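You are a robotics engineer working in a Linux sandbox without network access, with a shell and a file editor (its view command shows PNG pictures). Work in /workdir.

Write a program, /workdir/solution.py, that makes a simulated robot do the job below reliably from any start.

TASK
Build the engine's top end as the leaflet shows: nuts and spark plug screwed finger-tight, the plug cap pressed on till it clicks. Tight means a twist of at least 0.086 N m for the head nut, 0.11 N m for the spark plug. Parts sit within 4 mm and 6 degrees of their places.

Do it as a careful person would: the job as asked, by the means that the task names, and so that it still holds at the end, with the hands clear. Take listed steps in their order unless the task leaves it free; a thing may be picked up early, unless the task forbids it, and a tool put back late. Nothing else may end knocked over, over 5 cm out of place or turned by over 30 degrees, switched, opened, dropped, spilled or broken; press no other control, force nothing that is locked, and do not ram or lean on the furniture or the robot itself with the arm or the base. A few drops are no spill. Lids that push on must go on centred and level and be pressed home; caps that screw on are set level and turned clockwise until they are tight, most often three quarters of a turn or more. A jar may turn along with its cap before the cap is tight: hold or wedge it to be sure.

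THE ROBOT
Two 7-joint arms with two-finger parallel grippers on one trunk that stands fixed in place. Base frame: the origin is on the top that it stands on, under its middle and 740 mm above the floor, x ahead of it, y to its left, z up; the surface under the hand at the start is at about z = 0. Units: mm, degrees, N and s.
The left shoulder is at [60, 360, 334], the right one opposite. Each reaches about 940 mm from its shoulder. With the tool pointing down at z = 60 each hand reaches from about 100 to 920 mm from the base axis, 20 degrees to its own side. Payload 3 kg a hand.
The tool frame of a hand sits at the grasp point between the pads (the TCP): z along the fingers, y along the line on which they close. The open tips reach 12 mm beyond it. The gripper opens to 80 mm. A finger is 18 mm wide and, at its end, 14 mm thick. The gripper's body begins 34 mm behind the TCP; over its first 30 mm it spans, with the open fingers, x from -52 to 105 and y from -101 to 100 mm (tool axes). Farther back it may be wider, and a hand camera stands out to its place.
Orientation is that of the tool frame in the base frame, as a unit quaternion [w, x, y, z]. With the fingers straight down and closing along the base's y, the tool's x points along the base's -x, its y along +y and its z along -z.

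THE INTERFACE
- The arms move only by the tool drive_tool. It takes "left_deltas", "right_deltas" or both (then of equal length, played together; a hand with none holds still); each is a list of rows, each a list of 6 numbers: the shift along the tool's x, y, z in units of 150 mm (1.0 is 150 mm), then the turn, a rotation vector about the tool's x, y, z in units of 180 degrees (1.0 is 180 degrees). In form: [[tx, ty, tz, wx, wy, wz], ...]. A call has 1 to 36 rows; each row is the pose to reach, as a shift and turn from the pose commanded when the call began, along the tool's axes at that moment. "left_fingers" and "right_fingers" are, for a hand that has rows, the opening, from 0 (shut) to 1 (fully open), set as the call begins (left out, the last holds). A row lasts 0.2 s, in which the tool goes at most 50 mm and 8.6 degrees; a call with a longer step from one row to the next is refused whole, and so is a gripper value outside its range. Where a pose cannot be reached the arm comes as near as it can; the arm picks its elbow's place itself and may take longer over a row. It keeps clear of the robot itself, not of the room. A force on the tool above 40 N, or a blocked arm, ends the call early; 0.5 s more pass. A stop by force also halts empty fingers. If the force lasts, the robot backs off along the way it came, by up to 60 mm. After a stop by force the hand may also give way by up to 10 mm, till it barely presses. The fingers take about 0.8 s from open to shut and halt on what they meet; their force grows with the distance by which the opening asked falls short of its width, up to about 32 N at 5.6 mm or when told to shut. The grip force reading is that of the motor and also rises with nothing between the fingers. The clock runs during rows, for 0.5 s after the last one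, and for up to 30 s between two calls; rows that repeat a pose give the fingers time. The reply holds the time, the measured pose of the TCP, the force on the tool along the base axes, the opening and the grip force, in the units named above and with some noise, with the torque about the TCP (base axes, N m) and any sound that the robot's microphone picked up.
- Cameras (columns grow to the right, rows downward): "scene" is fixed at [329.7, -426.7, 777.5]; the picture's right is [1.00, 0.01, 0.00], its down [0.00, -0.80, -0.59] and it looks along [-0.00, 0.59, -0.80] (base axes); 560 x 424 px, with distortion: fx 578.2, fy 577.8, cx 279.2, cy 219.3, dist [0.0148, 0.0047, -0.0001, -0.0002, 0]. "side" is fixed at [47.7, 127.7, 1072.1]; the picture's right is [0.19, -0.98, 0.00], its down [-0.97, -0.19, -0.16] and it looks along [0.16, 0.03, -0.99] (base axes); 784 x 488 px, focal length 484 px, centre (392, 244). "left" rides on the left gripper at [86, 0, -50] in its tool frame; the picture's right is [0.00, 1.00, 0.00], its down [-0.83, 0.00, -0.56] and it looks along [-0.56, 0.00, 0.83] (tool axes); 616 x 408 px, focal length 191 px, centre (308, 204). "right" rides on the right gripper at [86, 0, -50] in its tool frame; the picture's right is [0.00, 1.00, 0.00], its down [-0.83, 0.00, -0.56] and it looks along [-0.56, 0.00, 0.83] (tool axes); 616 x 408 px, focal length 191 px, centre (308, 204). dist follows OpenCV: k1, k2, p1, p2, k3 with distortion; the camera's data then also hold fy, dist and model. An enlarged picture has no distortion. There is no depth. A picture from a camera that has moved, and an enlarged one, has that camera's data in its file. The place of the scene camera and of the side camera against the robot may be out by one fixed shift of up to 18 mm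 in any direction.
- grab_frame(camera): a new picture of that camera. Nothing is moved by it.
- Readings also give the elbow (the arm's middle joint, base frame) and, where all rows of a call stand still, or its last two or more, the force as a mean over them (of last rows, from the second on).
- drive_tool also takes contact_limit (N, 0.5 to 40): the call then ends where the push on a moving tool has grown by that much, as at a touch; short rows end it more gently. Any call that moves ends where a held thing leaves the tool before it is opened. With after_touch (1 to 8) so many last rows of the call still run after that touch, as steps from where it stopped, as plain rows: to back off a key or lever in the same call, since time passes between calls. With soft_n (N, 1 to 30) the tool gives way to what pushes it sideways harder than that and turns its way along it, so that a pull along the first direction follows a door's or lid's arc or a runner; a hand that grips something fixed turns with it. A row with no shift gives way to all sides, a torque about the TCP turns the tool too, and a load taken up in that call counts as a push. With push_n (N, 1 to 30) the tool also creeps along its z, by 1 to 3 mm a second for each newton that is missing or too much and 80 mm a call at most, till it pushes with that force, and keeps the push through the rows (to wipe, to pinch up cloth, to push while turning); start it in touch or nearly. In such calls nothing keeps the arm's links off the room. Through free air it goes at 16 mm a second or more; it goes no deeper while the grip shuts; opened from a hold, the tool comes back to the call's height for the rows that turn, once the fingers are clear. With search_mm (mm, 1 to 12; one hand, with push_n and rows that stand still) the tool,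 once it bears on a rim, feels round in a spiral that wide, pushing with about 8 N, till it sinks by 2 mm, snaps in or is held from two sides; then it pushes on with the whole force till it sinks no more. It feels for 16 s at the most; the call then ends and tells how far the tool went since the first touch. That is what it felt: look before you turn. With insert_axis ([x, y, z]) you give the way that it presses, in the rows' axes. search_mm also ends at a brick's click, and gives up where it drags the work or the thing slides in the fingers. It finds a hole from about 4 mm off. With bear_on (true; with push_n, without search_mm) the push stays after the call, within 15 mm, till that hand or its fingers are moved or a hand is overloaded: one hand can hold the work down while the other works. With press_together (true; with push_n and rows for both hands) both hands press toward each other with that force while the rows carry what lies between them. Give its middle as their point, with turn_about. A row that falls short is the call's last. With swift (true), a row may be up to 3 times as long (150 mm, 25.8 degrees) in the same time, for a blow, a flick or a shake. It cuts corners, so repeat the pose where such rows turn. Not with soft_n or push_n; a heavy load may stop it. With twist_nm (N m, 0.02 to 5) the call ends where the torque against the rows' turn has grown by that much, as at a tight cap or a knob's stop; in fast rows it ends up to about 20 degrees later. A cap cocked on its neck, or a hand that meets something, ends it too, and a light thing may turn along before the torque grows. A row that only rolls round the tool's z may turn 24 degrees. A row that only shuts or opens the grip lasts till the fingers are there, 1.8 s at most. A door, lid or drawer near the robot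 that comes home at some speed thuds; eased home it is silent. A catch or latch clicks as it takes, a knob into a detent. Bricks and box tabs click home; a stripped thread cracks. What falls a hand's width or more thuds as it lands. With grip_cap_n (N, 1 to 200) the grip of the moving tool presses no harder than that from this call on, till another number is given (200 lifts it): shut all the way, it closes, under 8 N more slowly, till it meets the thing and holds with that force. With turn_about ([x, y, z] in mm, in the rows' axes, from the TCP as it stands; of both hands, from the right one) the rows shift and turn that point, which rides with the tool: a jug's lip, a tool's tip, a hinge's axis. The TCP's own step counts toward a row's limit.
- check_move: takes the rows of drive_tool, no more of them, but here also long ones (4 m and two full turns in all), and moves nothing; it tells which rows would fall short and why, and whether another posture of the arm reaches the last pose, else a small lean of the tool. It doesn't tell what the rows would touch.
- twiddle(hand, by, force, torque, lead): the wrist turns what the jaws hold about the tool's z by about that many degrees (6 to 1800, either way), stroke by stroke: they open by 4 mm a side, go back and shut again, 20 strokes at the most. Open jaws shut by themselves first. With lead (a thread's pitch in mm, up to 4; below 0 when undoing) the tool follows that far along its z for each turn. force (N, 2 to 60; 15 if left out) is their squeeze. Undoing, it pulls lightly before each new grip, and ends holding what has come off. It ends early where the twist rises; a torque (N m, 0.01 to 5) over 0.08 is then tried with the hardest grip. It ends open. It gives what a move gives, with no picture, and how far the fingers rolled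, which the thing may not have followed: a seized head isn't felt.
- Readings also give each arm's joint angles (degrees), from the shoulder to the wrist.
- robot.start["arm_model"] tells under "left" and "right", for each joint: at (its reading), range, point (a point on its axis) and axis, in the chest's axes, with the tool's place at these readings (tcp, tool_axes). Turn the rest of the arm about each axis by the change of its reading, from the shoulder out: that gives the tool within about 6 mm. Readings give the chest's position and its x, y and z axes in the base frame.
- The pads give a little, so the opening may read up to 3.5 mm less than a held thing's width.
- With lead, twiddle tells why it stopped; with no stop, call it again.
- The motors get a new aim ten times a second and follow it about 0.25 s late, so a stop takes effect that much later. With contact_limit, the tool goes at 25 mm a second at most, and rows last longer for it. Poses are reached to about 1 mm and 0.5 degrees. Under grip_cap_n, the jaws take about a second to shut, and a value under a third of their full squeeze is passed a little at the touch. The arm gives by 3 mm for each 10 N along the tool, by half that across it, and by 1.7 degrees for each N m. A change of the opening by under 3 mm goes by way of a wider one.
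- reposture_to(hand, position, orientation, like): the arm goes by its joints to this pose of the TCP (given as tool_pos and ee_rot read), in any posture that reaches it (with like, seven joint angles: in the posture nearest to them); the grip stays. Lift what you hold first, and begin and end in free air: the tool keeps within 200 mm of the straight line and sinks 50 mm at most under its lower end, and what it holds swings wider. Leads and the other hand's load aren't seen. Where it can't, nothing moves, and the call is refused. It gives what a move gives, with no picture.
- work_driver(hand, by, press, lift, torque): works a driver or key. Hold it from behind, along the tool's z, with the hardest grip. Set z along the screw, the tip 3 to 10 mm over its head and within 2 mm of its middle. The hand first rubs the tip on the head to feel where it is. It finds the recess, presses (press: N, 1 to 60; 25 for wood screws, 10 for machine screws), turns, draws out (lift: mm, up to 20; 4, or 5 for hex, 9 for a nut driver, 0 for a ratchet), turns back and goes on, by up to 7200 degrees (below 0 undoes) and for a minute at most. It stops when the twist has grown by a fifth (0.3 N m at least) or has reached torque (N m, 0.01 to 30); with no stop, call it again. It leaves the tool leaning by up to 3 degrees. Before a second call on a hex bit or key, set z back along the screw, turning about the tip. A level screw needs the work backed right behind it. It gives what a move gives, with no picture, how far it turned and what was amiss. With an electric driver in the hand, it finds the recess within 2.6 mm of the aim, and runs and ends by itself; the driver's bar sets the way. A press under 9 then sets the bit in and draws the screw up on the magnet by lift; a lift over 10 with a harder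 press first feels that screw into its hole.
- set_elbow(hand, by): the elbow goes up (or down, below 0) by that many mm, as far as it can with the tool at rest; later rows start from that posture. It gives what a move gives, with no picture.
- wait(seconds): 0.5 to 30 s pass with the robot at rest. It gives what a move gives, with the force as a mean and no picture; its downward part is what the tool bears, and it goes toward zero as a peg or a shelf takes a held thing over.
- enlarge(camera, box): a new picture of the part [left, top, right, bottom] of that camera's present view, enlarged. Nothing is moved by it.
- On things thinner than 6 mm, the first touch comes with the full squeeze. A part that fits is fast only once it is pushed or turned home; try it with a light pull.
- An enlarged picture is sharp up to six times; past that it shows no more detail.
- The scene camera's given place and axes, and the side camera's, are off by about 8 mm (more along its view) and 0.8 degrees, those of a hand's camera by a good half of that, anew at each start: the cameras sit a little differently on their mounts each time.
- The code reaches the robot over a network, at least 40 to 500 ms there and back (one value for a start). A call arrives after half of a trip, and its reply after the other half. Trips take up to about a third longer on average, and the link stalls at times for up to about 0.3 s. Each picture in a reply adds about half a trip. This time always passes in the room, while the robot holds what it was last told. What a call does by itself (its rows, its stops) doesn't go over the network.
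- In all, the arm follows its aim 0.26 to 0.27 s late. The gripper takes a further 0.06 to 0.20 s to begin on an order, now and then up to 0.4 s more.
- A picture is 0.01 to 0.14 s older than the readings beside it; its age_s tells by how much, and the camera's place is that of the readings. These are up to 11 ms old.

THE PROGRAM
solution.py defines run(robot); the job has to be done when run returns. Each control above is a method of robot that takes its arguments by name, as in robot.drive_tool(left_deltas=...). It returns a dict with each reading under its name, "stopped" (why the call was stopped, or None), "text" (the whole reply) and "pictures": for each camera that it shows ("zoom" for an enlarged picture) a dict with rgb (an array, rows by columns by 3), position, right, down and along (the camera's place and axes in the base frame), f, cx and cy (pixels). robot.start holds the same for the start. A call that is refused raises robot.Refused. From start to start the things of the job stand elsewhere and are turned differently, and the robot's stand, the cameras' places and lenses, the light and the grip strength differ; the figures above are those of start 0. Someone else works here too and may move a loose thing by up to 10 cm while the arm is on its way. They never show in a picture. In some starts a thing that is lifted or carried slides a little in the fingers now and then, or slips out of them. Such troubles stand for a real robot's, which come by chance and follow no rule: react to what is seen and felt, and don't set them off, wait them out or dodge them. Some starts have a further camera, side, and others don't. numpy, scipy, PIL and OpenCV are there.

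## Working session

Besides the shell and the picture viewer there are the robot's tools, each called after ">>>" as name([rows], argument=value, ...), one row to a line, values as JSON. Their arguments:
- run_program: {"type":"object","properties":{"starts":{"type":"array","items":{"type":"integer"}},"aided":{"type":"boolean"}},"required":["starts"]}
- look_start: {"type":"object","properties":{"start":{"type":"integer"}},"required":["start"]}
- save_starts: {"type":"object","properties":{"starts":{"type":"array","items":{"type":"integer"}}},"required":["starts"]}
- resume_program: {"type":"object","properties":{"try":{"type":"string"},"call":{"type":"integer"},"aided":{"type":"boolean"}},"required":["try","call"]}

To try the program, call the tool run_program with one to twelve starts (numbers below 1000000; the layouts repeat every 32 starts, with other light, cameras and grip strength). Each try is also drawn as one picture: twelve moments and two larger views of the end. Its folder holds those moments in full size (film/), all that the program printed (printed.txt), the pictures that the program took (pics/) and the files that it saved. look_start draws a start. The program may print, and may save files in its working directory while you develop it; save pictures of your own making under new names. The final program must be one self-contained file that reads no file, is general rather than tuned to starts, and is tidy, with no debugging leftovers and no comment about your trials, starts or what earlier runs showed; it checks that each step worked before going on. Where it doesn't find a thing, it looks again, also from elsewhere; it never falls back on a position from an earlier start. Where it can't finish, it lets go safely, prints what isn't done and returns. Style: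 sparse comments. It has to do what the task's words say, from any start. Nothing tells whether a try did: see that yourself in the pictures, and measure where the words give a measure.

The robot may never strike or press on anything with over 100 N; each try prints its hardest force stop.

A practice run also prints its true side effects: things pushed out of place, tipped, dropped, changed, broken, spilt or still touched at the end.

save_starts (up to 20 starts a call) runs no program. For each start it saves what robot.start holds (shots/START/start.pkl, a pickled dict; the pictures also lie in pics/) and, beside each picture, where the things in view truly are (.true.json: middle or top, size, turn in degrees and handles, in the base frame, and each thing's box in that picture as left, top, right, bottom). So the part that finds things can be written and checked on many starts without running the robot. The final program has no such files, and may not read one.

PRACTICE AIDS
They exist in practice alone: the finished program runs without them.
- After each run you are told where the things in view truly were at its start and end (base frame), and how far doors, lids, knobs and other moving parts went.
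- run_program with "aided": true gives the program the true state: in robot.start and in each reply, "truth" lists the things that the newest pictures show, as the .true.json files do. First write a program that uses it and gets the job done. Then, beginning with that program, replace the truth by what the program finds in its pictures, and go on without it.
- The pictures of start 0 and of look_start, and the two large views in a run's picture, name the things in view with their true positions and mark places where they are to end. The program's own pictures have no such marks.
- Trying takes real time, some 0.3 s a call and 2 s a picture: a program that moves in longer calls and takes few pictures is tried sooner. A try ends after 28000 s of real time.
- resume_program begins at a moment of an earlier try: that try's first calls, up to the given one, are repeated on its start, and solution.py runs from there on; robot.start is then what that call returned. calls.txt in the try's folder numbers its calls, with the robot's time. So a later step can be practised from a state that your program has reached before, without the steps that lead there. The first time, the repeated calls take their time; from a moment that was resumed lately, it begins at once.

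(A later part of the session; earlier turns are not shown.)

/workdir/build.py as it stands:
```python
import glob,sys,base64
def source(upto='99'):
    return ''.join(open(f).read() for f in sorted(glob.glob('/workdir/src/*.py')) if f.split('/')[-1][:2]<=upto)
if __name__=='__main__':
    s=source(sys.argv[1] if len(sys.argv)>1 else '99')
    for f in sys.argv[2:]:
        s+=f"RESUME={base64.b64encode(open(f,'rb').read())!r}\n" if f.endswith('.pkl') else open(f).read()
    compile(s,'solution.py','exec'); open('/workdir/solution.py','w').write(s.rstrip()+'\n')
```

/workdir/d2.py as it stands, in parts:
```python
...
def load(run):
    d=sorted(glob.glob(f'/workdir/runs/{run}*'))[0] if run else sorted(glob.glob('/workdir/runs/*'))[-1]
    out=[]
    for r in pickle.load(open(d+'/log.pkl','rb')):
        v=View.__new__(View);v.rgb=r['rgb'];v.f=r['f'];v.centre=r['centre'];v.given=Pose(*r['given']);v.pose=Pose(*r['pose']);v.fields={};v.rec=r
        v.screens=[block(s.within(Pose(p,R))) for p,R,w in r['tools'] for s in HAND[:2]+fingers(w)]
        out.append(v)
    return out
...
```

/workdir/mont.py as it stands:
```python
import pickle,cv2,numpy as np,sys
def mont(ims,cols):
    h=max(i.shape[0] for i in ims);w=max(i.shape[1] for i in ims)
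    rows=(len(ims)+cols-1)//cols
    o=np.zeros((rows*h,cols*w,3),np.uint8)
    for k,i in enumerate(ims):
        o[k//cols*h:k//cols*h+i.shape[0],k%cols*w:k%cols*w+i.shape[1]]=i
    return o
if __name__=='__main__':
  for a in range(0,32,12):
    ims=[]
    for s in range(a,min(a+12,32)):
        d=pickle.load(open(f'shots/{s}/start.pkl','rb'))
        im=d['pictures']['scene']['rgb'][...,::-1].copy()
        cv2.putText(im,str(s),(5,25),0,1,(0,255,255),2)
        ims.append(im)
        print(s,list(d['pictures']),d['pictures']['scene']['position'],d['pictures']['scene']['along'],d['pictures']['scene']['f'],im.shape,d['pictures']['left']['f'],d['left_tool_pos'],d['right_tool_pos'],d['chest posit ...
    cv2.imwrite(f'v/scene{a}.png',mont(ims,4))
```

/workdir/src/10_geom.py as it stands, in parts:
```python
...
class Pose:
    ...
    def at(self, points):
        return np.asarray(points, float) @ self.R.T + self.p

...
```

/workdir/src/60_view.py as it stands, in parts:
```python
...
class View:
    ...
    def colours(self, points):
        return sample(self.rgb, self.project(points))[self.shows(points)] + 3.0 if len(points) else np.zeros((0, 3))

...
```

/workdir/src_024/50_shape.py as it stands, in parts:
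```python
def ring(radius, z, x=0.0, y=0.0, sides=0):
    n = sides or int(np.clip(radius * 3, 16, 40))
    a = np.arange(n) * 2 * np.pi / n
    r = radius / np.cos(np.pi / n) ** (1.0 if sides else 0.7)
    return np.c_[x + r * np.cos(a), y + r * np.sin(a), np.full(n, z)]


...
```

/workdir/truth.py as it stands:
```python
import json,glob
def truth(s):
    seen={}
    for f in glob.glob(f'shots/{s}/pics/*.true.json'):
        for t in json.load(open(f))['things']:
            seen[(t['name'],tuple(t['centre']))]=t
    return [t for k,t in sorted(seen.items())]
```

```bash
cd /workdir; cat src/80_grip.py; cat src/10_geom.py | head -40; cat src/30_room.py
```

```text
HOVER = 70.0
ANY, SQUARE = range(0, 360, 30), range(0, 360, 90)


class Grip:
    """A way to hold a thing: the tool's pose in the thing's frame, and the width between the fingers."""

    def __init__(self, pose, width, opening):
        self.pose, self.width, self.opening = pose, width, opening


class Planner:
    """Chooses the arm and the grip with which a thing is taken and put elsewhere."""

    def __init__(self, cell):
        self.cell = cell
        self.barred = []

    def allowed(self, arm, tool):
        return not any(arm is other and norm(tool.p - pose.p) < 25 and norm(rotvec(tool.R.T @ pose.R)) < 25 for other, pose in self.barred)

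    def round_about(self, thing):
        room = self.cell.solids((thing, "bench")) + [s for arm in self.cell.arms for s in arm.base]
        return [s for s in room if s.distance(thing.middle) < 350]

    @staticmethod
    def hand_room(room, way, opening):
        tips = gap(room, np.array([p.at(finger_skin(opening)) for p in way]), most=20).min() + 1
        return min(tips, gap(room, np.array([p.at(HAND_SKIN) for p in way]), most=20).min()) if tips > 0 else tips

    def grips(self, thing, lean, scant):
        """The grips of this lean, either way, that leave the hand room, each with a penalty, best first."""
        kind, found = thing.kind, []
        room = self.round_about(thing)
        lowest = min(1.5, thing.pose.at(kind.corners)[:, 2].max() - 3)
        for hold in kind.scant_holds if scant else kind.holds:
            for yaw, signed in itertools.product(hold.yaws, {lean, -lean}):
                tool = thing.pose @ hand_pose(hold.point, yaw, signed) @ Pose(hold.offset)
                slant = (tool @ Pose(R=DOWN)).tilt
                if slant > 82 or abs(tool.R[2, 1]) > 0.1 + 0.4 * (lean == 0):
                    continue
                for opening in (min(80, hold.width + 14), hold.width + 7):
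                    tool += Z * max(0, max(lowest, 0) - tool.at(finger_skin(opening))[:, 2].min())
                    hull = tool.at(HAND_HULL)
                    if hull[:, 2].min() < 4 or gap(room, hull, most=5) < 2 or gap(HAND, tool.local(thing.pose.at(kind.skin)), most=5) < 1:
                        break
                    clear = self.hand_room(room, [tool + Z * h for h in (0, 15, 40, HOVER)], opening)
                    if clear > 2:
                        penalty = hold.penalty + 1.5 * lean + slant + 300 / clear - 15 + 30 * (opening < hold.width + 10)
                        found.append((penalty, Grip(thing.pose.inv @ tool, hold.width, opening)))
                        break
        return sorted(found, key=lambda f: f[0])

    def placing(self, arm, thing, grip, goals, memo):
        """The best of some goals, each a penalty and a thing's poses from first to last, for a grip: (cost, goal) or None."""
        best = None
        shell = np.vstack([HAND_SKIN, finger_skin(min(80, grip.width + 8))])
        for penalty, goal in goals:
            if best and penalty + 60 > best[0]:
                break
            tools = [p @ grip.pose for p in goal]
            key = (arm.side, *(tools[-1].p / 3).round(), *(tools[-1].R * 8).round().ravel())
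            if key not in memo:
                way = [tools[0].toward(tools[-1], k) for k in (0, 0.5, 0.8, 1)]
                clear = arm.hand_gap(way, shell, (thing, "bench"), False).min()
                free = clear > 0.5 and tools[-1].at(HAND_HULL)[:, 2].min() > 4 and tools[-1].at(shell)[:, 2].min() > -1
                plan = free and self.cell.plan(arm, tools, grip.pose.local(thing.kind.skin))
                memo[key] = plan and plan[0] + 4 * max(0, 10 - clear)
            if memo[key] and (best is None or memo[key] + penalty < best[0]):
                best = memo[key] + penalty, goal
        return best

    def choose(self, thing, goals, most_lean=180, arms=None, scant=False):
        """The best (arm, grip, goal) for taking a thing to one of some goals, or None."""
        options, memo = [], {}
        for lean in range(0, most_lean + 1, 5 if scant else 10):
            for penalty, grip in self.grips(thing, lean, scant):
                if options and (penalty > min(o[1] for o in options) + 25 or len(options) > 15):
                    break
                tool = thing.pose @ grip.pose
                for arm in arms or self.cell.ready:
                    taking = self.allowed(arm, tool) and self.cell.plan(arm, [tool + Z * HOVER, tool])
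                    placing = taking and self.placing(arm, thing, grip, goals, memo)
                    if placing:
                        options.append((penalty + taking[0] + placing[0], penalty, arm, grip, placing[1]))
            if options and min(o[1] for o in options) < 3.5 * lean + 50:
                break
        return min(options, key=lambda o: o[0])[2:] if options else None

    def clearings(self, thing, rest=Pose()):
        """Goals that set a thing down on the emptiest places of the bench."""
        cell = self.cell
        spots = cell.engine.at(grid((-240, 160), (-380, 330), 20))
        room = cell.solids(("bench", thing)) + [s for arm in cell.arms for s in arm.base]
        tall = [s for s in room if s.distance(s.pose.p * vec(1, 1, 0) + 65 * Z) < 25 or s.pose.p[2] > 65]
        if thing.kind.top > 40:
            tall += [post(5, 0, 70, *other.middle[:2]) for other in cell.things if other is not thing]
        clear = gap(room, spots[:, None] + 10 * Z, most=150) - thing.kind.size / 2
        far = norm(spots - thing.middle, axis=1)
        cost = 3 * np.maximum(45 - clear, 0) + 150 - gap(tall, spots[:, None] + 50 * Z, most=150) + 0.05 * far
        cost[(clear < 15) | (far < 40)] = np.inf
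        goals = []
        while len(goals) < 60 and np.isfinite(cost.min()):
            spot, penalty = spots[cost.argmin()], cost.min()
            goals += [(penalty, [upright(spot + Z * h, yaw) @ rest for h in (40, 0)]) for yaw in ANY]
            cost[norm(spots - spot, axis=1) < 110] = np.inf
        return goals

    def removal(self, thing, scant=False):
        """How to stand a thing on a free place or, if that takes too much of a turn, to lay it there."""
        rest = thing.kind.laid(turn(Y, 90)) if thing.pose.tilt > 135 else Pose()
        choice = self.choose(thing, self.clearings(thing, rest), scant=scant)
        if not choice and 60 < thing.pose.tilt <= 135:
            choice = self.choose(thing, self.clearings(thing, thing.kind.laid(thing.pose.R)), scant=scant)
        return choice

    def liftable(self, thing, slant=80, scant=False):
        return bool(self.choose(thing, [(0, [thing.pose + Z * HOVER] * 2)], int(thing.pose.tilt + slant), scant=scant))

    def blockers(self, thing):
        """The loose things that keep the hands from a thing."""
        cell = self.cell
        others = sorted((t for t in cell.things if t is not thing), key=lambda t: norm(t.middle - thing.middle))
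        near = [t for t in others if norm(t.middle - thing.middle) < 250]

        def free_without(gone):
            with cell.supposing([t for t in cell.things if t not in gone]):
                return self.liftable(thing) or self.liftable(thing, scant=True)

        if not free_without(near):
            return []
        for other in near[::-1]:
            if free_without([t for t in near if t is not other]):
                near.remove(other)
        return near

    def dragging(self, thing):
        """How to draw a thing, with the fingertips on top of it, to where it can be gripped: (arm, tool, shift) or None."""
        cell, room = self.cell, self.round_about(thing)
        skin = thing.pose.at(thing.kind.skin)
        top = np.r_[thing.middle[:2], skin[:, 2].max() + 12]
        for length, bearing in itertools.product((35, 60, 85, 110), ANY):
            shift = turn(Z, bearing) @ X * length
            if gap(room, skin + Z + np.linspace(0.15, 1, 7)[:, None, None] * shift).min() < min(5, gap(room, skin + Z)):
                continue
            with cell.supposing([t for t in cell.things if t is not thing]):
                if not self.liftable(Thing(thing.kind, thing.pose + 0.8 * shift), 20):
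                    continue
            for lean, yaw, arm in itertools.product((0, 15, -15, 30, -30), range(0, 360, 15), cell.ready):
                tool = hand_pose(top, yaw, lean)
                way = [tool + Z * HOVER, tool, tool + shift / 2, tool + shift, tool + shift + Z * HOVER]
                if self.allowed(arm, tool) and self.hand_room(room, way, 0) > 6 and cell.plan(arm, way):
                    return arm, tool, shift
        return None


"""Builds the top end of a two-stroke engine in the order of its leaflet. Units: mm, degrees, N."""
import contextlib
import copy
import functools
import itertools

import cv2
import numpy as np
from scipy import ndimage
from scipy.optimize import least_squares
from scipy.spatial import ConvexHull
from scipy.spatial.transform import Rotation

X, Y, Z = np.eye(3)
DOWN = np.diag([-1.0, 1.0, -1.0])
norm = np.linalg.norm


class Failed(Exception):
    """A step did not work."""


def vec(*v):
    return np.array(v, float)


def unit(v):
    return v / np.maximum(norm(v, axis=-1, keepdims=True), 1e-9)


def dot(a, b):
    return np.einsum("...i,...i", a, b)


def turn(axis, degrees=1.0):
    return Rotation.from_rotvec(np.multiply.outer(degrees, axis), degrees=True).as_matrix()


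def rotvec(R):
    return Rotation.from_matrix(R).as_rotvec(degrees=True)
class Solid:
    """A box with rounded upright edges, given by its bounds in a frame."""

    def __init__(self, xs, ys, zs, corner=0.0, frame=Pose()):
        self.bounds, self.corner, self.frame = np.sort(np.array([xs, ys, zs], float)), corner, frame
        self.pose = frame @ Pose(self.bounds.mean(1))
        self.half = (self.bounds[:, 1] - self.bounds[:, 0]) / 2
        self.box = np.vstack([self.pose.R, self.pose.p, self.half])

    def within(self, frame):
        return Solid(*self.bounds, self.corner, frame @ self.frame)

    def grown(self, by):
        return Solid(*(self.bounds + (-by, by)), self.corner + by, self.frame)

    def distance(self, points):
        q = abs(self.pose.local(points)) - self.half
        a, b = q[..., 0] + self.corner, q[..., 1] + self.corner
        side = np.hypot(np.maximum(a, 0), np.maximum(b, 0)) + np.minimum(np.maximum(a, b), 0) - self.corner
        return np.hypot(np.maximum(side, 0), np.maximum(q[..., 2], 0)) + np.minimum(np.maximum(side, q[..., 2]), 0)

    def skin(self, step):
        grid = np.stack(np.meshgrid(*[np.linspace(-h, h, int(np.ceil(2 * h / step)) + 1) for h in self.half]), -1)
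        grid = grid[(abs(grid) > self.half - 1e-6).any(-1)]
        core = np.clip(grid[:, :2], self.corner - self.half[:2], self.half[:2] - self.corner)
        out = grid[:, :2] - core
        grid[:, :2] = core + unit(out) * np.minimum(norm(out, axis=1, keepdims=True), self.corner)
        return self.pose.at(grid)


def post(radius, z0, z1, x=0.0, y=0.0):
    return Solid((x - radius, x + radius), (y - radius, y + radius), (z0, z1), radius)


def gap(solids, points, radii=0.0, most=60.0):
    """The least distance from each set of balls (the last axis but one) to any solid."""
    best = np.full(points.shape[:-2], most)
    if points.size == 0 or not solids:
        return best
    flat, boxes = points.reshape(-1, 3), np.array([s.box for s in solids])
    low, high = flat.min(0), flat.max(0)
    apart = abs(np.einsum("ni,nij->nj", (low + high) / 2 - boxes[:, 3], boxes[:, :3])) - (high - low) / 2 @ abs(boxes[:, :3]) - boxes[:, 4]
    for k in np.flatnonzero(norm(np.maximum(apart, 0), axis=1) - np.max(radii) < most):
        best = np.minimum(best, (solids[k].distance(points) - radii).min(-1))
    return best


HAND = [Solid((-22, 22), (-102, 102), (-65, -34)), Solid((-32, 32), (-102, 102), (-100, -65)),
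        Solid((-53, -25), (-17, 17), (-82, -40)), Solid((74, 107), (-16, 16), (-78, -38)),
        Solid((25, 80), (-8, 8), (-98, -58)), Solid((-30, 30), (-98, 98), (-150, -100))]
HAND_SKIN = np.vstack([s.skin(step) for s, step in zip(HAND, (8, 13, 7, 7, 9, 16))])
HAND_HULL = np.vstack([s.skin(34) for s in HAND])
LENS = Pose((86.3, 0, -50), turn(Y, -34.2) @ turn(Z, 90))


def fingers(opening):
    w = opening / 2
    return [Solid((-x, x), (s * (w + a), s * (w + b)), zs) for s in (-1, 1)
            for x, a, b, zs in ((9, 0, 14, (-6, 12)), (10, 8, 22, (-16, -6)), (10.5, 14, 27, (-34, -16)))]


@functools.lru_cache(64)
def finger_skin(opening, step=4.7):
    return np.vstack([s.skin(step) for s in fingers(opening)])


TRUNK = [post(50, 0, 70), Solid((-110, 55), (-32, 32), (60, 130)),
         post(27, 0, 1200).within(Pose((0, 0, 110), turn(Y, -11.5)))]


def arm_base(shoulder):
    x, y, z = shoulder
    return [post(64, 0, z - 50, x, y), post(100, 0, 158, x, y), Solid((x - 135, x + 35), (y - 96, y + 96), (0, 45), 20)]
```

```bash
cd /workdir; cat t4.py; cat mock.py; cat d2.py; cat v1.py
```

```text
from d2 import *
exec(open('dbg.py').read().replace('Cell.look=look',''))
from truth import truth
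NAMES={'hollow dowel':'dowel','cylinder barrel':'barrel','cylinder head':'head','head nut':'nut'}
class Rb:
    def __init__(s,n):
        s.start=pickle.load(open(f'shots/{n%32}/start.pkl','rb'));s.start['truth']=truth(n%32)
def setup(run):
    n=int(run.split('start')[1]);V=[v for v in load(run) if 'engine' in v.rec]
    cell=Cell(Rb(n));cell.furnish(Pose(*V[0].rec['engine']))
    T={}
    for t in truth(n%32)+[t for v in V for t in v.rec['truth']]: T[(t['name'],tuple(t['centre']))]=t
    return cell,V,list(T.values())
RUNS=[d.split('/')[-1] for d in sorted(glob.glob('runs/019*')+glob.glob('runs/020*')) if d!='runs/019_start61']
def judge(cell,T,t):
    k,p=t.kind,t.pose
    m=p.at(k.middle-(0,12*(k.name=='barrel'),0));u=min(T,key=lambda u:norm(m-u['centre']));d=norm(m-u['centre']);ok=NAMES.get(u['name'],u['name'])==k.name and d<4
    return ok,f"{k.name[:6]} {t.score:.2f}"+(f"({d:.1f}"+(f",t{p.tilt:.0f}/{u['tilt']}" if u['tilt'] or p.tilt>1 else f",{wrap(p.yaw-u['yaw'],k.period):.0f}" if k.period else '')+")" if ok else f"**[{u['name'][-5:] if d<40 else ''}{cell.engine.local(m).round()}]**")
if __name__=='__main__':
  for run in RUNS[int(sys.argv[1])::2][:int(sys.argv[2])]:
    cell,V,T=setup(run);F=Finder(cell);t0=time.time()
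    u=[t for t in T if t['name']=='top end leaflet'][0];U=upright(u['centre'][:2]+[0],u['yaw'])@Pose((0,-97,0))
    cell.fixed['leaflet']=[Solid((-210,210),(0,150),(0,305),0,U@SHEET)]
    print(run,end="")
    F.detect(V,BENCH,LIKELY)
    print('  ',*[judge(cell,T,t)[1] for t in cell.things],[k.name for k in KINDS.values() if F.missing(k)],f'{time.time()-t0:.0f}s',flush=True)
"""Kinematic stand-in for the robot: catches Python errors and planning faults offline."""
import sys,os,pickle
os.environ['OMP_NUM_THREADS']='1'
from build import source
from truth import truth
exec(source('99'));exec(open('/workdir/dbg.py').read())
def rim_scores(view,poses):
    t=[t for t in CELL[0].robot.w.things if norm((t.pose.p-poses[0].p)[:2])<4]
    return np.array([2.*bool(t and abs(t[0].pose.p[2]-p.p[2])<.6) for p in poses])
for k in KINDS.values():
    if k.looks is shiny: k.looks=lambda *a:True
COL={'reed valve':(40,40,45),'base gasket':(60,140,80),'head gasket':(210,110,40),'barrel':(60,60,65),'plug cap':(200,40,40),'spark plug':(230,230,225)}
def ik(a,P):
    c=a.chain;q=a.q
    for _ in range(25):
        R,t=c.frames(q);R,t=R[0],t[0];T=Pose(t[6],R[6])@c.home
        e=np.r_[P.p-T.p,200*np.radians(rotvec(P.R@T.R.T))]
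        if norm(e)<.02: return q
        ax=np.einsum('kij,kj->ki',R,c.axes);pt=np.einsum('kij,kj->ki',R,c.points)+t
        J=np.c_[np.cross(ax,T.p-pt),200*ax].T
        J=J*np.sqrt(W:=np.clip(np.minimum(q-c.limits[:,0],c.limits[:,1]-q)/8,.01,1))
        q=np.clip(q+np.sqrt(W)*np.degrees(J.T@np.linalg.solve(J@J.T+20*np.eye(6),e)),*c.limits.T)
    return q if norm(e)<2 else None
class Mock:
    class Refused(Exception): pass
    def __init__(s,n,events=None):
        s.start=pickle.load(open(f'/workdir/shots/{n}/start.pkl','rb'));s.start['truth']=T=truth(n)
        s.w=Cell(s);aided(s.w);s.st={k:v for k,v in s.start.items() if k!='pictures'};s.w.state=s.st;s.held={};s.events=events or {}
        for t in T:
            if t['tilt']:
                k=KINDS[NAMES.get(t['name'],t['name'])];P=k.laid(turn(Z,t['yaw'])@turn(Y,t['tilt']))
                s.w.things.append(Thing(k,P+np.r_[t['centre'][:2],t['foot_top_z'][0]]))
            if t['name']=='top end leaflet': s.leaf=upright(t['centre'][:2]+[0],t['yaw'])@Pose((0,-97,0))
        s.n=0
    def put(s,a,q):
        P=a.chain.tool(q)[0];d=a.side
        s.st.update({d+'_joint angles':q,d+'_tool_pos':P.p,d+'_ee_rot':np.roll(Rotation.from_matrix(P.R).as_quat(),1)})
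        if d in s.held: s.held[d][0].pose=P@s.held[d][1]
    def arm(s,d): return s.w.arms[d=='right']
    def reply(s,**k):
        s.st['time_s']+=1
        return dict(s.st,**{'stopped':None,'text':'','pictures':{},**k})
    def floor(s,t,free=False):
        p=s.w.engine.local(t.pose.p)
        for seat in LEAFLET_STEPS:
            if seat.kind is t.kind and norm(p[:2]-seat.place)<3 and p[2]>45: return seat.stop if seat.pitch else seat.rest
        z=t.pose.p[2]-t.pose.at(t.kind.corners)[:,2].min()
        return z+max([h for sh,h in SHELVES[:1] if sh.distance(p*vec(1,1,0)+Z)<0]+[0])
    def clash(s,a,what):
        P=a.pose;sk=[x[0] for x in s.held.values()]
        g=gap(s.w.solids(sk+['next job','leaflet']),P.at(np.vstack([HAND_SKIN,finger_skin(a.opening+1.5)]))[None])[0];l=a.link_gap(a.q[None],False)[0]
        if g<-1.5 or l<-3: log('MOCK clash',what,a.side,g,l,P.p)
    def drive_tool(s,contact_limit=None,**k):
        d='left' if 'left_deltas' in k else 'right';a=s.arm(d);rows=np.array(k[d+'_deltas'])*vec(150,150,150,180,180,180);out={}
        steps=np.diff(np.vstack([np.zeros(6),rows]),axis=0)
        if len(rows)>36 or norm(steps[:,:3],axis=1).max()>50.01 or (norm(steps[:,3:],axis=1)>np.where(norm(steps[:,3:5],axis=1)<.01,24,8.6)).any(): raise s.Refused('rows')
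        if d+'_fingers' in k:
            w=80*k[d+'_fingers']
            if d in s.held and w>a.opening: s.drop(d)
            if w<1 and d not in s.held:
                for t in s.w.things:
                    pts=a.pose.local(np.vstack([x.skin(2) for x in t.solids()]));m=(abs(pts[:,0])<9)&(pts[:,2]<12)&(pts[:,2]>-8)&(abs(pts[:,1])<a.opening/2+1)
                    if m.any():
                        w=np.ptp(pts[m,1]);t.pose=t.pose-a.pose.R[:,1]*(pts[m,1].max()-w/2);s.held[d]=(t,a.pose.inv@t.pose)
                        w=min((h.width for h in t.kind.holds),key=lambda x:abs(x-w));break
            s.st[d+'_grip_width']=a.opening if d in s.held and w<1 else w
        start=a.aim;F=np.zeros(3)
        for r in rows:
            P=a.aim=start@Pose(r[:3],turn(r[3:]))
            if d in s.held:
                t,h=s.held[d];deep=s.floor(Thing(t.kind,P@h))-(P@h).p[2]
                if 0<deep<25: P=P+Z*deep;F=Z*2*deep
                if t.kind.name=='plug cap' and deep>4 and deep<25 and P.p[2]>200: out['heard']='snap'
            q=ik(a,P)
            if q is None: out['text']='out of reach';a.aim=a.pose;break
            s.put(a,q)
            if contact_limit and F[2]-a.force[2]>contact_limit: out['stopped']="as much as was asked row's line";a.aim=P;F=F*.5;break
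        s.clash(a,'drive');s.st[d+'_ft_torque']=np.zeros(3);s.st[d+'_wrist_force']=s.st[d+'_mean force']=F
        if d in s.held and a.pose.p[2]>150 and s.events.get(s.held[d][0].kind.name):
            t=s.held[d][0];R=s.events.pop(t.kind.name);s.held.pop(d);s.st[d+'_grip_width']=0;t.pose=t.kind.laid(R)+s.w.engine.at((-60,-220,0));log('MOCK slip')
        return s.reply(**out)
    def drop(s,d):
        t=s.held.pop(d)[0];t.pose=t.pose+Z*(s.floor(t)-t.pose.p[2])
    def reposture_to(s,hand,position,orientation,like):
        a=s.arm(hand);s.put(a,np.array(like));a.aim=a.pose;s.clash(a,'travel');return s.reply()
    def twiddle(s,hand,**k):
        a=s.arm(hand)
        if hand in s.held: s.drop(hand)
        t=min(s.w.things,key=lambda t:norm(t.middle-a.pose.p));t.pose=t.pose-6*Z;s.put(a,ik(a,a.pose-6*Z));a.aim=a.pose;s.st[hand+'_grip_width']=20
        return s.reply(stopped='the twist rose',**{'fingers rolled':1800})
    def wait(s,seconds): return s.reply()
    def grab_frame(s,camera): return s.reply(pictures={camera:s.render(camera,(0,0,616,408))})
    def enlarge(s,camera,box): return s.reply(pictures={'zoom':s.render(camera,box)})
    def render(s,camera,box):
        C=s.arm(camera).pose@LENS;k=616/(box[2]-box[0])
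        pic=dict(position=C.p,right=C.R[:,0],down=C.R[:,1],along=C.R[:,2],f=FOCAL*k,cx=(308-box[0])*k,cy=(204-box[1])*k,rgb=np.full((408,616,3),110,'u1'))
        v=View(pic);faces=[]
        items=[(t.kind.shape,t.pose,COL.get(t.kind.name,(190,190,190))) for t in s.w.things]+[(ENGINE,s.w.engine,(160,160,165)),(LEAFLET,s.leaf,(240,240,230))]
        for sh,P,c in items:
            e=P.local(C.p);c=np.array(c)
            for b in sh.bodies:
                n=len(b.low);polys=[np.array([b.low[i],b.low[(i+1)%n],b.high[(i+1)%n],b.high[i]]) for i in range(n)]+[b.high,b.low]
                for poly,nm,o in zip(polys,b.normals,b.offsets):
                    if nm@e>o: faces.append((P.at(poly),c*(.6+.4*(P.R@nm)@unit(vec(.4,.3,.8)))))
        zb=np.zeros((408,616),'f4');im=pic['rgb'];U,W=np.meshgrid((np.arange(616)-v.centre[0])/v.f,(np.arange(408)-v.centre[1])/v.f)
        for poly,c in faces:
            q=C.local(poly)
            if q[:,2].min()<10: continue
            uv=v.pixels(q);x0,y0=np.maximum(uv.min(0)-1,0).astype(int);x1,y1=np.minimum(uv.max(0)+2,(616,408)).astype(int)
            if x1<=x0 or y1<=y0: continue
            m=np.zeros((y1-y0,x1-x0),'u1');cv2.fillConvexPoly(m,np.int32((uv-(x0,y0))*16),1,cv2.LINE_8,4)
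            nm=np.cross(q[1]-q[0],q[len(q)//2+(len(q)>4)]-q[0]) if len(q)>4 else np.cross(q[1]-q[0],q[2]-q[0]);S=np.s_[y0:y1,x0:x1];z=(nm[0]*U[S]+nm[1]*W[S]+nm[2])/(nm@q[0]+1e-9)
            m=(m>0)&(z>zb[S]);zb[S][m]=z[m];im[S][m]=c
        for sh,P,c in items:
            pts,tn,w=sh.seen_from(P.local(C.p));q=C.local(P.at(pts));uv=v.pixels(q).round().astype(int);ok=(uv>=0).all(1)&(uv<(616,408)).all(1)&(q[:,2]>10)
            ok[ok]=q[ok,2]<1/np.maximum(zb[uv[ok,1],uv[ok,0]],1e-6)+3
            for a,b in zip(v.project(P.at(pts[ok]-tn[ok]*.7)),v.project(P.at(pts[ok]+tn[ok]*.7))): cv2.line(im,np.int32(a*16).tolist(),np.int32(b*16).tolist(),(np.array(c)*.4+(90 if c[0]<70 and c[1]<70 else 0)).tolist(),1,cv2.LINE_AA,4)
        return pic
if os.environ.get('HOOK'): exec(open('/workdir/'+os.environ['HOOK']).read())
def play(n,events=None,stop=99,survey=False):
    os.makedirs(f'/workdir/m/{n}',exist_ok=True);os.chdir('/workdir');rb=Mock(n,events);os.chdir(f'/workdir/m/{n}');OUT.clear();LOG.clear();NCALL[0]=0
    for f in os.listdir('.'): os.remove(f)
    job=Job(rb);cell=job.cell;aided(cell);CELL[0]=cell;t=time.time()
    cell.things=[] if survey else [Thing(x.kind,x.pose) for x in rb.w.things]
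    for a in cell.arms: a.engine=cell.engine
    try:
        if survey: job.finder.survey()
        job.build()
    except Exception: print(traceback.format_exc()[-900:])
    print(n,'built',len(job.built),'calls',NCALL[0],f'{time.time()-t:.0f}s','clashes',sum('MOCK clash' in l for l in OUT),'takes',sum('] take' in l for l in OUT),flush=True);dump()
if __name__=='__main__':
    for n in sys.argv[1:]: play(int(n))
import pickle,time,glob,sys
from build import source
from mont import mont
from dev import hcat,vcat
def log(*a): pass
def note(*a): pass
exec(source('99'))
def overlay(view,items,crop=None,size=400,flip=False):
    im=view.rgb[...,::-1].copy(); im=(255*(im/255.)**.8).astype('u1')
    x0=y0=0;s=1
    P=[view.project(pose.at(view.edges(sh,pose)[0])) for sh,pose in items]
    if crop and sum(map(len,P)):
        a=np.vstack(P);c=(a.min(0)+a.max(0))/2;h=np.ptp(a,axis=0).max()*crop/2+4
        x0,y0=c-h;s=size/(2*h)
        im=cv2.warpAffine(im,np.array([[s,0,-x0*s],[0,s,-y0*s]]),(size,size),flags=cv2.INTER_CUBIC)
    elif crop: im=cv2.resize(im,(size,size))
    for k,a in enumerate(P):
        for u in (a-(x0,y0))*s: cv2.circle(im,(int(u[0]*16),int(u[1]*16)),10,[(0,255,0),(255,0,255),(0,200,255)][k%3],-1,cv2.LINE_AA,4)
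    return im[::-1,::-1].copy() if flip else im
def label(im,t):
    cv2.putText(im,t,(3,14),0,.45,(0,0,0),3);cv2.putText(im,t,(3,14),0,.45,(0,255,255),1);return im
np.set_printoptions(precision=2,suppress=True,linewidth=170)
def tune(make,params,score,steps=(.8,.4,.2,.1)):
    p=dict(params);best=score(make(**p))
    for s in steps:
        for k in p:
            for d in (1,-1):
                for _ in range(6):
                    q=dict(p);q[k]=round(q[k]+d*s,2);v=score(make(**q))
                    if v<=best:break
                    p,best=q,v
    return p,best
def load(run):
    d=sorted(glob.glob(f'/workdir/runs/{run}*'))[0] if run else sorted(glob.glob('/workdir/runs/*'))[-1]
    out=[]
    for r in pickle.load(open(d+'/log.pkl','rb')):
        v=View.__new__(View);v.rgb=r['rgb'];v.f=r['f'];v.centre=r['centre'];v.given=Pose(*r['given']);v.pose=Pose(*r['pose']);v.fields={};v.rec=r
        v.screens=[block(s.within(Pose(p,R))) for p,R,w in r['tools'] for s in HAND[:2]+fingers(w)]
        out.append(v)
    return out
def shape_of(n): return KINDS[n].shape if n in KINDS else globals()[n]
def sheet(V,idx,cols=4,scale=.75,marks=True,name='v/a.png'):
    ims=[]
    for i in idx:
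        v=V[i];im=overlay(v,[(shape_of(n),Pose(p,R)) for n,p,R in v.rec['items']] if marks else [],flip=True)
        ims.append(label(cv2.resize(im,None,fx=scale,fy=scale,interpolation=cv2.INTER_AREA),f"{i} {v.rec['hand'][0]} {v.rec['t']:.0f}s {v.rec['tag']}"))
    cv2.imwrite(name,mont(ims,cols))
from d2 import *
V=load('026_start103')
ims=[]
for k in (15,16,21,41,42,46,69):
    v=V[k];ims.append(label(overlay(v,[(ENGINE if n=='ENGINE' else KINDS[n].shape,Pose(p,R)) for n,p,R in v.rec['items'][:1]]),f"{k} {v.rec['tag']}"))
cv2.imwrite('v/a.png',mont(ims,3))
```

```bash
cd /workdir; grep -E "=====|fed|caught|astray|in hand|host|pull|twiddle|TROUBLE" runs/026_start103/log.txt | cut -c1-170
```

```text
[56 88s p13] ===== reed valve real 727 cpu 67
[79 137s p16] in hand [ 0.47  0.49 -0.32] [ 0.28 -0.39 -2.83] 1.12 24.00
[79 137s p16] host [-0.03  0.24  0.21] 0.69 [0. 0. 0.]
[86 148s p16] caught 0 24.13 [ 0.39  0.45 -5.3 ] [-0.47  0.56  4.29]
[96 161s p16] caught 6 21.73 [ 2.07 -0.11 -7.7 ] [ 0.43 -1.04  4.49]
[135 215s p16] not fed 22.03
[137 216s p17] in hand [ 6.31  0.31 -1.6 ] [-1.07  8.81 -8.62] 1.08 22.90
[137 216s p17] host [0.09 0.41 0.38] 0.72 [0. 0. 0.]
[149 237s p17] fed 0 1.18 [  0.1   0.7 -28.4] [-0.77 -2.64  6.29]
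[158 255s p18] ===== dowel real 983 cpu 79
[179 297s p21] in hand [-0.1  -0.02 -0.6 ] [-0.03  1.8   0.  ] 1.21 8.90
[179 297s p21] host [ 0.44 -0.19  0.1 ] 0.54 [0. 0. 0.]
[202 334s p21] fed 0 0.11 [  0.95  -0.74 -47.9 ] [-0.02 -0.59  1.13]
[219 367s p22] caught 0 5.50 [0. 0. 0.] [-1.06  1.1   6.02]
[258 418s p22] not fed 5.40
[258 418s p22] TROUBLE the dowel goes no farther
[275 451s p23] caught 0 5.50 [ 0.04 -0.02  0.  ] [-1.03 -0.27  5.95]
[312 499s p23] not fed 5.50
[312 499s p23] TROUBLE the dowel goes no farther
[320 515s p24] ===== dowel real 1324 cpu 84
[343 558s p27] in hand [-0.51  0.05 -0.49] [0.1  0.47 0.  ] 1.16 9.20
[343 558s p27] host [-0.06 -0.17  0.03] 0.59 [0. 0. 0.]
[363 589s p27] fed 0 -0.39 [  0.67  -0.57 -47.6 ] [1.6  0.76 0.24]
[378 619s p28] caught 0 5.50 [-0.01  0.03 -0.  ] [-1.06 -2.41  6.98]
[414 666s p28] not fed 5.40
[414 666s p28] TROUBLE the dowel goes no farther
[428 695s p29] caught 0 5.50 [-0.01  0.03 -0.  ] [-0.71 -2.64  5.5 ]
[466 744s p29] not fed 5.40
[466 744s p29] TROUBLE the dowel goes no farther
[473 758s p30] ===== base gasket real 1619 cpu 87
[501 820s p33] in hand [ 0.51  0.02 -0.1 ] [-0.35  0.02 -0.66] 0.94 62.50
[501 820s p33] host [ 0.22 -0.42 -0.06] 0.54 [0. 0. 0.]
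[513 840s p33] fed 0 -0.54 [ -0.2   0.2 -39.6] [-0.61 -0.27  0.21]
[520 856s p34] ===== barrel real 1748 cpu 90
[535 891s p36] TROUBLE the barrel slipped out of the fingers
[582 992s p42] in hand [-0.92 -0.48  0.  ] [ 0.37 -1.07  0.37] 1.02 65.70
[582 992s p42] host [ 0.16 -0.17  0.04] 0.70 [0. 0. 0.]
[597 1025s p42] caught 0 3.15 [  -0.37   -0.34 -101.3 ] [ 0.06 -1.79  8.12]
[641 1082s p42] not fed 3.05
[646 1088s p42] caught 0 2.95 [-0.46 -0.22 -0.7 ] [ 0.36 -2.69  7.82]
[688 1143s p42] not fed 2.95
[695 1153s p42] caught 0 3.45 [-1.45  0.4  -2.1 ] [-0.34 -0.29 12.12]
[739 1210s p42] not fed 3.35
[747 1220s p42] caught 0 3.05 [-0.32 -0.02 -0.7 ] [-1.14  1.11 13.12]
[785 1269s p42] not fed 2.85
[785 1269s p42] TROUBLE the barrel does not go in
[793 1286s p43] ===== head gasket real 2986 cpu 107
[810 1320s p46] in hand [ 0.26  0.23 -0.05] [-0.11  0.35  0.07] 0.93 62.30
[810 1320s p46] host [ 0.15 -0.15 -0.03] 0.51 [0. 0. 0.]
[822 1339s p46] fed 0 0.10 [ -0.37   1.08 -34.22] [0.32 0.12 0.12]
[826 1346s p47] ===== head real 3054 cpu 109
[845 1386s p50] in hand [ 0.02  0.7  -0.72] [-0.19  0.22  0.19] 1.06 65.70
[845 1386s p50] host [-0.25 -0.08 -0.02] 0.76 [0. 0. 0.]
[859 1409s p50] fed 0 0.70 [ -0.15   1.45 -36.6 ] [-0.29 -1.03  8.5 ]
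[865 1417s p51] ===== nut real 3182 cpu 111
[881 1447s p54] in hand [ 0.11 -0.19 -0.76] [ 0.02  1.56 -0.71] 1.19 12.50
[881 1447s p54] host [0.34 0.67 0.19] 0.59 [ -0.39  -0.16 169.  ]
[890 1460s p54] fed 0 0.32 [ 0.28 -1.17 -7.1 ] [ 0.26 -2.01  4.62]
[891 1527s p54] twiddle 1110.00  [-22.46  22.41 196.82] [ 0.4 -0.3  0.1] [ 51.2  15.3  15.8 117.6  -7.1  47.9 102.5] [37.1]
[892 1605s p54] twiddle 1032.00 the twist at the wrist rose to the torque asked for [-22.07  23.   193.82] [-0.1  0.   0.2] [ 40.9  16.7  26.6 117.6 -11.5  47.7  22.4] [6
[895 1611s p55] ===== nut real 3463 cpu 113
[918 1654s p58] in hand [ 0.1   0.38 -0.7 ] [-0.08  1.33 -1.06] 1.21 12.70
[918 1654s p58] host [-0.38  0.31  0.42] 0.61 [ -0.39  -0.16 169.  ]
[927 1666s p58] fed 0 0.17 [ 0.2  0.1 -6.2] [-0.16 -2.39  4.76]
[928 1728s p58] twiddle 1120.00  [ 22.95 -21.59 195.4 ] [-0.3 -0.1  1.3] [ 50.5  12.2   9.6 122.   -1.3  46.1 102. ] [37.49]
[929 1802s p58] twiddle 1031.00 the twist at the wrist rose to the torque asked for [ 22.72 -23.22 191.5 ] [-0.3 -0.3  0.7] [ 35.7  13.7  24.8 121.9  -6.9  46.2  17.3] [6
[934 1812s p59] ===== nut real 3719 cpu 115
[951 1846s p62] in hand [ 0.49 -0.01 -0.79] [0.03 1.49 0.16] 1.17 12.80
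[951 1846s p62] host [0.23 0.75 0.38] 0.53 [ -0.39  -0.16 169.  ]
[960 1859s p62] fed 0 0.40 [ 0.53 -2.51 -7.6 ] [ 0.28 -1.78  5.02]
[961 1928s p62] twiddle 1110.00  [-22.74 -22.43 196.  ] [-1.3  0.4  0.5] [ 44.6   9.4  20.2 126.4  -5.7  45.2  99.2] [39.88]
[962 2006s p62] twiddle 1031.00 the twist at the wrist rose to the torque asked for [-22.11 -22.61 193.7 ] [ 0.2 -0.3 -0.7] [ 36.2  10.1  28.5 126.8  -7.7  44.2  23.9] [6
[967 2015s p63] ===== nut real 3956 cpu 117
[989 2063s p66] in hand [ 0.1  -0.07 -1.08] [ 0.45  0.85 -0.18] 1.19 12.80
[989 2063s p66] host [-0.33  0.44 -0.19] 0.59 [ -0.39  -0.16 169.  ]
[997 2074s p66] fed 0 0.24 [ 1.22  0.85 -6.3 ] [ 0.02 -6.45  4.32]
[998 2139s p66] twiddle 1210.00  [ 23.56  23.34 196.44] [ 0.4 -0.3  0.5] [100.7  23.8 -41.5 111.9  20.4  52.1 118.8] [31.97]
[999 2200s p66] twiddle 900.00  [ 23.42  23.35 193.34] [-1.1 -0.4  0.5] [100.1  23.7 -40.8 112.4  20.6  51.3 118.5] [31.92]
[1000 2223s p66] twiddle 63.00 the twist at the wrist rose to the torque asked for [ 23.39  22.96 192.83] [ 0.3 -1.   0.3] [ 75.7  19.  -14.3 112.7   6.5  49.6  12.1] [60
[1005 2232s p67] ===== spark plug real 4233 cpu 120
[1022 2267s p70] in hand [-1.28 -0.09 -0.47] [-0.42 -1.47 -0.59] 0.96 11.60
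[1022 2267s p70] host [ 0.19  0.46 -0.03] 0.54 [ -0.39  -0.16 169.  ]
[1030 2279s p70] caught 0 5.65 [ 1.02  0.46 -5.7 ] [ 2.79 -0.86  4.49]
```

```bash
cd /workdir; grep -E "inspect|sits" runs/026_start103/log.txt | cut -c1-200; cat > v1.py <<'E'
from d2 import *
V=load('026_start103')
ims=[]
for k in (33,46):
    v=V[k];n,p,R=v.rec['items'][0];E=Pose(*v.rec['E']);z=100 if k==33 else 167.5
    P=E@Pose((0,0,z))
    for r in (25.5,):
        c=v.colours(P.at(ring(r,1.5)));print(k,c[::3].round().tolist(),((c[:,0]-c[:,1])/(c[:,0]+c[:,1])).round(2),((c[:,0]-c[:,2])/(c[:,0]+c[:,2])).round(2))
    c=v.colours(P.at(np.vstack([np.linspace((s*38,-20,0),(s*38,20,0),10) for s in (-1,1)])));print(c[::3].round().tolist(),((c[:,0]-c[:,1])/(c[:,0]+c[:,1])).round(2))
    ims.append(v.rgb[::-1,::-1,::-1])
cv2.imwrite('v/a.png',mont(ims,2))
E
OMP_NUM_THREADS=1 python3 v1.py
```

```text
[158 255s p18] inspect reed valve [-0.05 -0.14  0.04] [0.5 0.5 0. ] 2.04 [2.04 2.04 1.99 1.48 1.03 0.9  0.88 0.77 0.59 0.36 0.22 0.17]
[158 255s p18]   sits [0.62 0.29 0.  ] 0.46
[209 349s p22] inspect dowel [ 0.19 -0.03  0.06] [ 0.  0. 69.] 2.59 [0.97 1.95 1.33 0.23 0.2  0.25 0.27 0.13 0.06 0.05 0.05 0.04]
[266 434s p23] inspect dowel [ 0.05 -0.29  0.15] [ 0.  0. 68.] 3.50 [0.6  1.41 1.34 0.59 0.45 0.41 0.67 0.61 0.43 0.19 0.12 0.09]
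[320 515s p24] inspect dowel [0.29 0.02 0.11] [0. 0. 0.] 1.80 [0.87 1.8  1.33 0.22 0.16 0.19 0.21 0.11 0.05 0.05 0.05 0.03]
[370 604s p28] inspect dowel [-0.1   0.14  0.  ] [-0.  0. 66.] 3.43 [1.31 2.54 1.92 0.57 0.27 0.23 0.21 0.15 0.12 0.16 0.11 0.1 ]
[420 678s p29] inspect dowel [0.11 0.12 0.04] [-0.  0. 66.] 3.65 [1.84 3.27 2.47 0.62 0.38 0.67 0.56 0.34 0.16 0.31 0.43 0.32]
[473 758s p30] inspect dowel [-0.07 -0.04  0.01] [-0.  0. 69.] 4.06 [0.64 1.98 3.17 1.88 0.25 0.36 0.88 0.7  0.27 0.06 0.09 0.19]
[520 856s p34] inspect base gasket [0.1  0.32 0.16] [ 0.  0. -1.] 2.00 [2. 2. 2. 2. 2. 2. 2. 2. 2. 2. 2. 2.]
[543 909s p37] inspect barrel [ 0.01 -0.22  0.07] [ 1. -1. 64.] 0.32 [ 0.   -0.02 -0.02 -0.03 -0.03 -0.07 -0.09 -0.07 -0.05 -0.07 -0.1  -0.11]
[545 914s p38] inspect barrel [-0.22  0.01  0.1 ] [-1.   0.5 48. ] 0.35 [-0.11 -0.13 -0.15 -0.18 -0.23 -0.28 -0.29 -0.27 -0.25 -0.25 -0.25 -0.24]
[793 1286s p43] inspect barrel [ 0.35 -0.    0.1 ] [-0.   0.5  0. ] 1.17 [1.14 1.17 1.12 1.   0.66 0.42 0.32 0.3  0.29 0.27 0.15 0.11]
[793 1286s p43]   sits [ 0.01  0.26 -0.  ] 2.36
[826 1346s p47] inspect head gasket [ 0.13 -0.22  0.07] [ 0.  0. 12.] 2.00 [0. 0. 0. 0. 0. 0. 0. 0. 0. 0. 0. 0.]
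[865 1417s p51] inspect head [-0.32  0.06 -0.07] [-0.5 -0.   0. ] 1.90 [1.88 1.9  1.85 1.69 1.39 1.09 0.86 0.71 0.66 0.64 0.63 0.6 ]
[865 1417s p51]   sits [-0.39 -0.16 -0.  ] 0.17
[895 1611s p55] inspect nut [-0.47  0.27  0.31] [-0.5 -0.  -1. ] 1.77 [1.77 1.7  1.72 1.41 1.03 0.78 0.49 0.29 0.21 0.18 0.17]
[895 1611s p55]   sits [ 0.25 -0.35 -0.  ] -38.68
[934 1812s p59] inspect nut [0.03 0.26 0.09] [-0.5  0.5 -1. ] 1.58 [ 1.58  1.57  1.55  1.31  0.98  0.68  0.29 -0.05  0.01  0.07  0.1 ]
[934 1812s p59]   sits [ 0.12  0.03 -0.  ] -43.45
[967 2015s p63] inspect nut [-0.24  0.1   0.16] [-0.5 -0.5 -1. ] 1.80 [1.8  1.77 1.69 1.26 0.9  0.54 0.15 0.08 0.22 0.36 0.52]
[967 2015s p63]   sits [ 0.37 -0.52 -0.  ] -44.28
[1005 2232s p67] inspect nut [-0.46  0.62  0.31] [-1.  -0.5 -1. ] 1.84 [1.84 1.81 1.78 1.47 1.06 0.68 0.26 0.04 0.15 0.33 0.41]
[1005 2232s p67]   sits [-0.03 -0.59 -0.  ] 44.77
33 [[25.0, 25.0, 22.0], [72.0, 65.0, 58.0], [173.0, 175.0, 175.0], [96.0, 89.0, 81.0], [57.0, 81.0, 59.0], [65.0, 97.0, 70.0], [86.0, 129.0, 92.0], [88.0, 132.0, 95.0], [59.0, 64.0, 53.0], [69.0, 103.0, 74.0], [81.0, 122.0, 86.0], [77.0, 115.0, 82.0], [67.0, 99.0, 71.0], [40.0, 43.0, 36.0]] [ 0.   -0.01  0.02  0.05  0.05 -0.   -0.01  0.    0.02  0.04  0.   -0.14 -0.17 -0.19 -0.19 -0.2  -0.19 -0.2  -0.2  -0.2  -0.2  -0.2  -0.2  -0.2  -0.04  0.02 -0.01 -0.2
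 -0.2  -0.2  -0.2  -0.2  -0.2  -0.2  -0.19 -0.19 -0.19 -0.19 -0.04 -0.04] [ 0.06  0.    0.06  0.11  0.11 -0.   -0.01  0.01  0.05  0.08  0.07 -0.01 -0.02 -0.03 -0.03 -0.04 -0.03 -0.03 -0.03 -0.03 -0.03 -0.04 -0.03 -0.03  0.05  0.06  0.04 -0.03
 -0.03 -0.03 -0.03 -0.03 -0.03 -0.03 -0.03 -0.03 -0.03 -0.02  0.02  0.05]
[[97.0, 98.0, 96.0], [84.0, 83.0, 80.0], [81.0, 80.0, 78.0], [85.0, 83.0, 81.0], [77.0, 80.0, 78.0], [99.0, 98.0, 92.0], [66.0, 62.0, 55.0]] [-0.01 -0.01 -0.01  0.01  0.    0.01  0.01  0.01  0.01  0.01 -0.01 -0.02 -0.02 -0.03 -0.02  0.01  0.    0.    0.03  0.03]
46 [[237.0, 166.0, 102.0], [85.0, 60.0, 40.0], [250.0, 196.0, 131.0], [258.0, 213.0, 161.0], [258.0, 228.0, 195.0], [258.0, 235.0, 213.0], [258.0, 237.0, 218.0], [258.0, 234.0, 212.0], [256.0, 208.0, 155.0], [255.0, 210.0, 160.0], [249.0, 197.0, 138.0], [241.0, 177.0, 113.0], [231.0, 157.0, 96.0], [237.0, 164.0, 102.0]] [0.18 0.18 0.17 0.17 0.17 0.39 0.12 0.12 0.1  0.1  0.08 0.08 0.06 0.06 0.05 0.05 0.04 0.04 0.04 0.04 0.04 0.05 0.05 0.06 0.1  0.31 0.13 0.1  0.1  0.12 0.12 0.13 0.14
 0.15 0.18 0.19 0.19 0.19 0.18 0.18] [0.4  0.4  0.39 0.36 0.29 0.76 0.31 0.29 0.26 0.23 0.19 0.17 0.14 0.12 0.1  0.1  0.09 0.09 0.08 0.09 0.09 0.1  0.1  0.11 0.25 0.52 0.3  0.23 0.26 0.28 0.29 0.32 0.34
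 0.36 0.39 0.4  0.41 0.4  0.4  0.4 ]
[[133.0, 101.0, 81.0], [153.0, 119.0, 94.0], [82.0, 67.0, 58.0], [111.0, 94.0, 83.0], [88.0, 86.0, 82.0], [50.0, 46.0, 44.0], [81.0, 55.0, 50.0]] [0.14 0.13 0.12 0.12 0.13 0.13 0.1  0.02 0.01 0.08 0.01 0.02 0.01 0.02 0.02 0.04 0.04 0.06 0.19 0.03]
```

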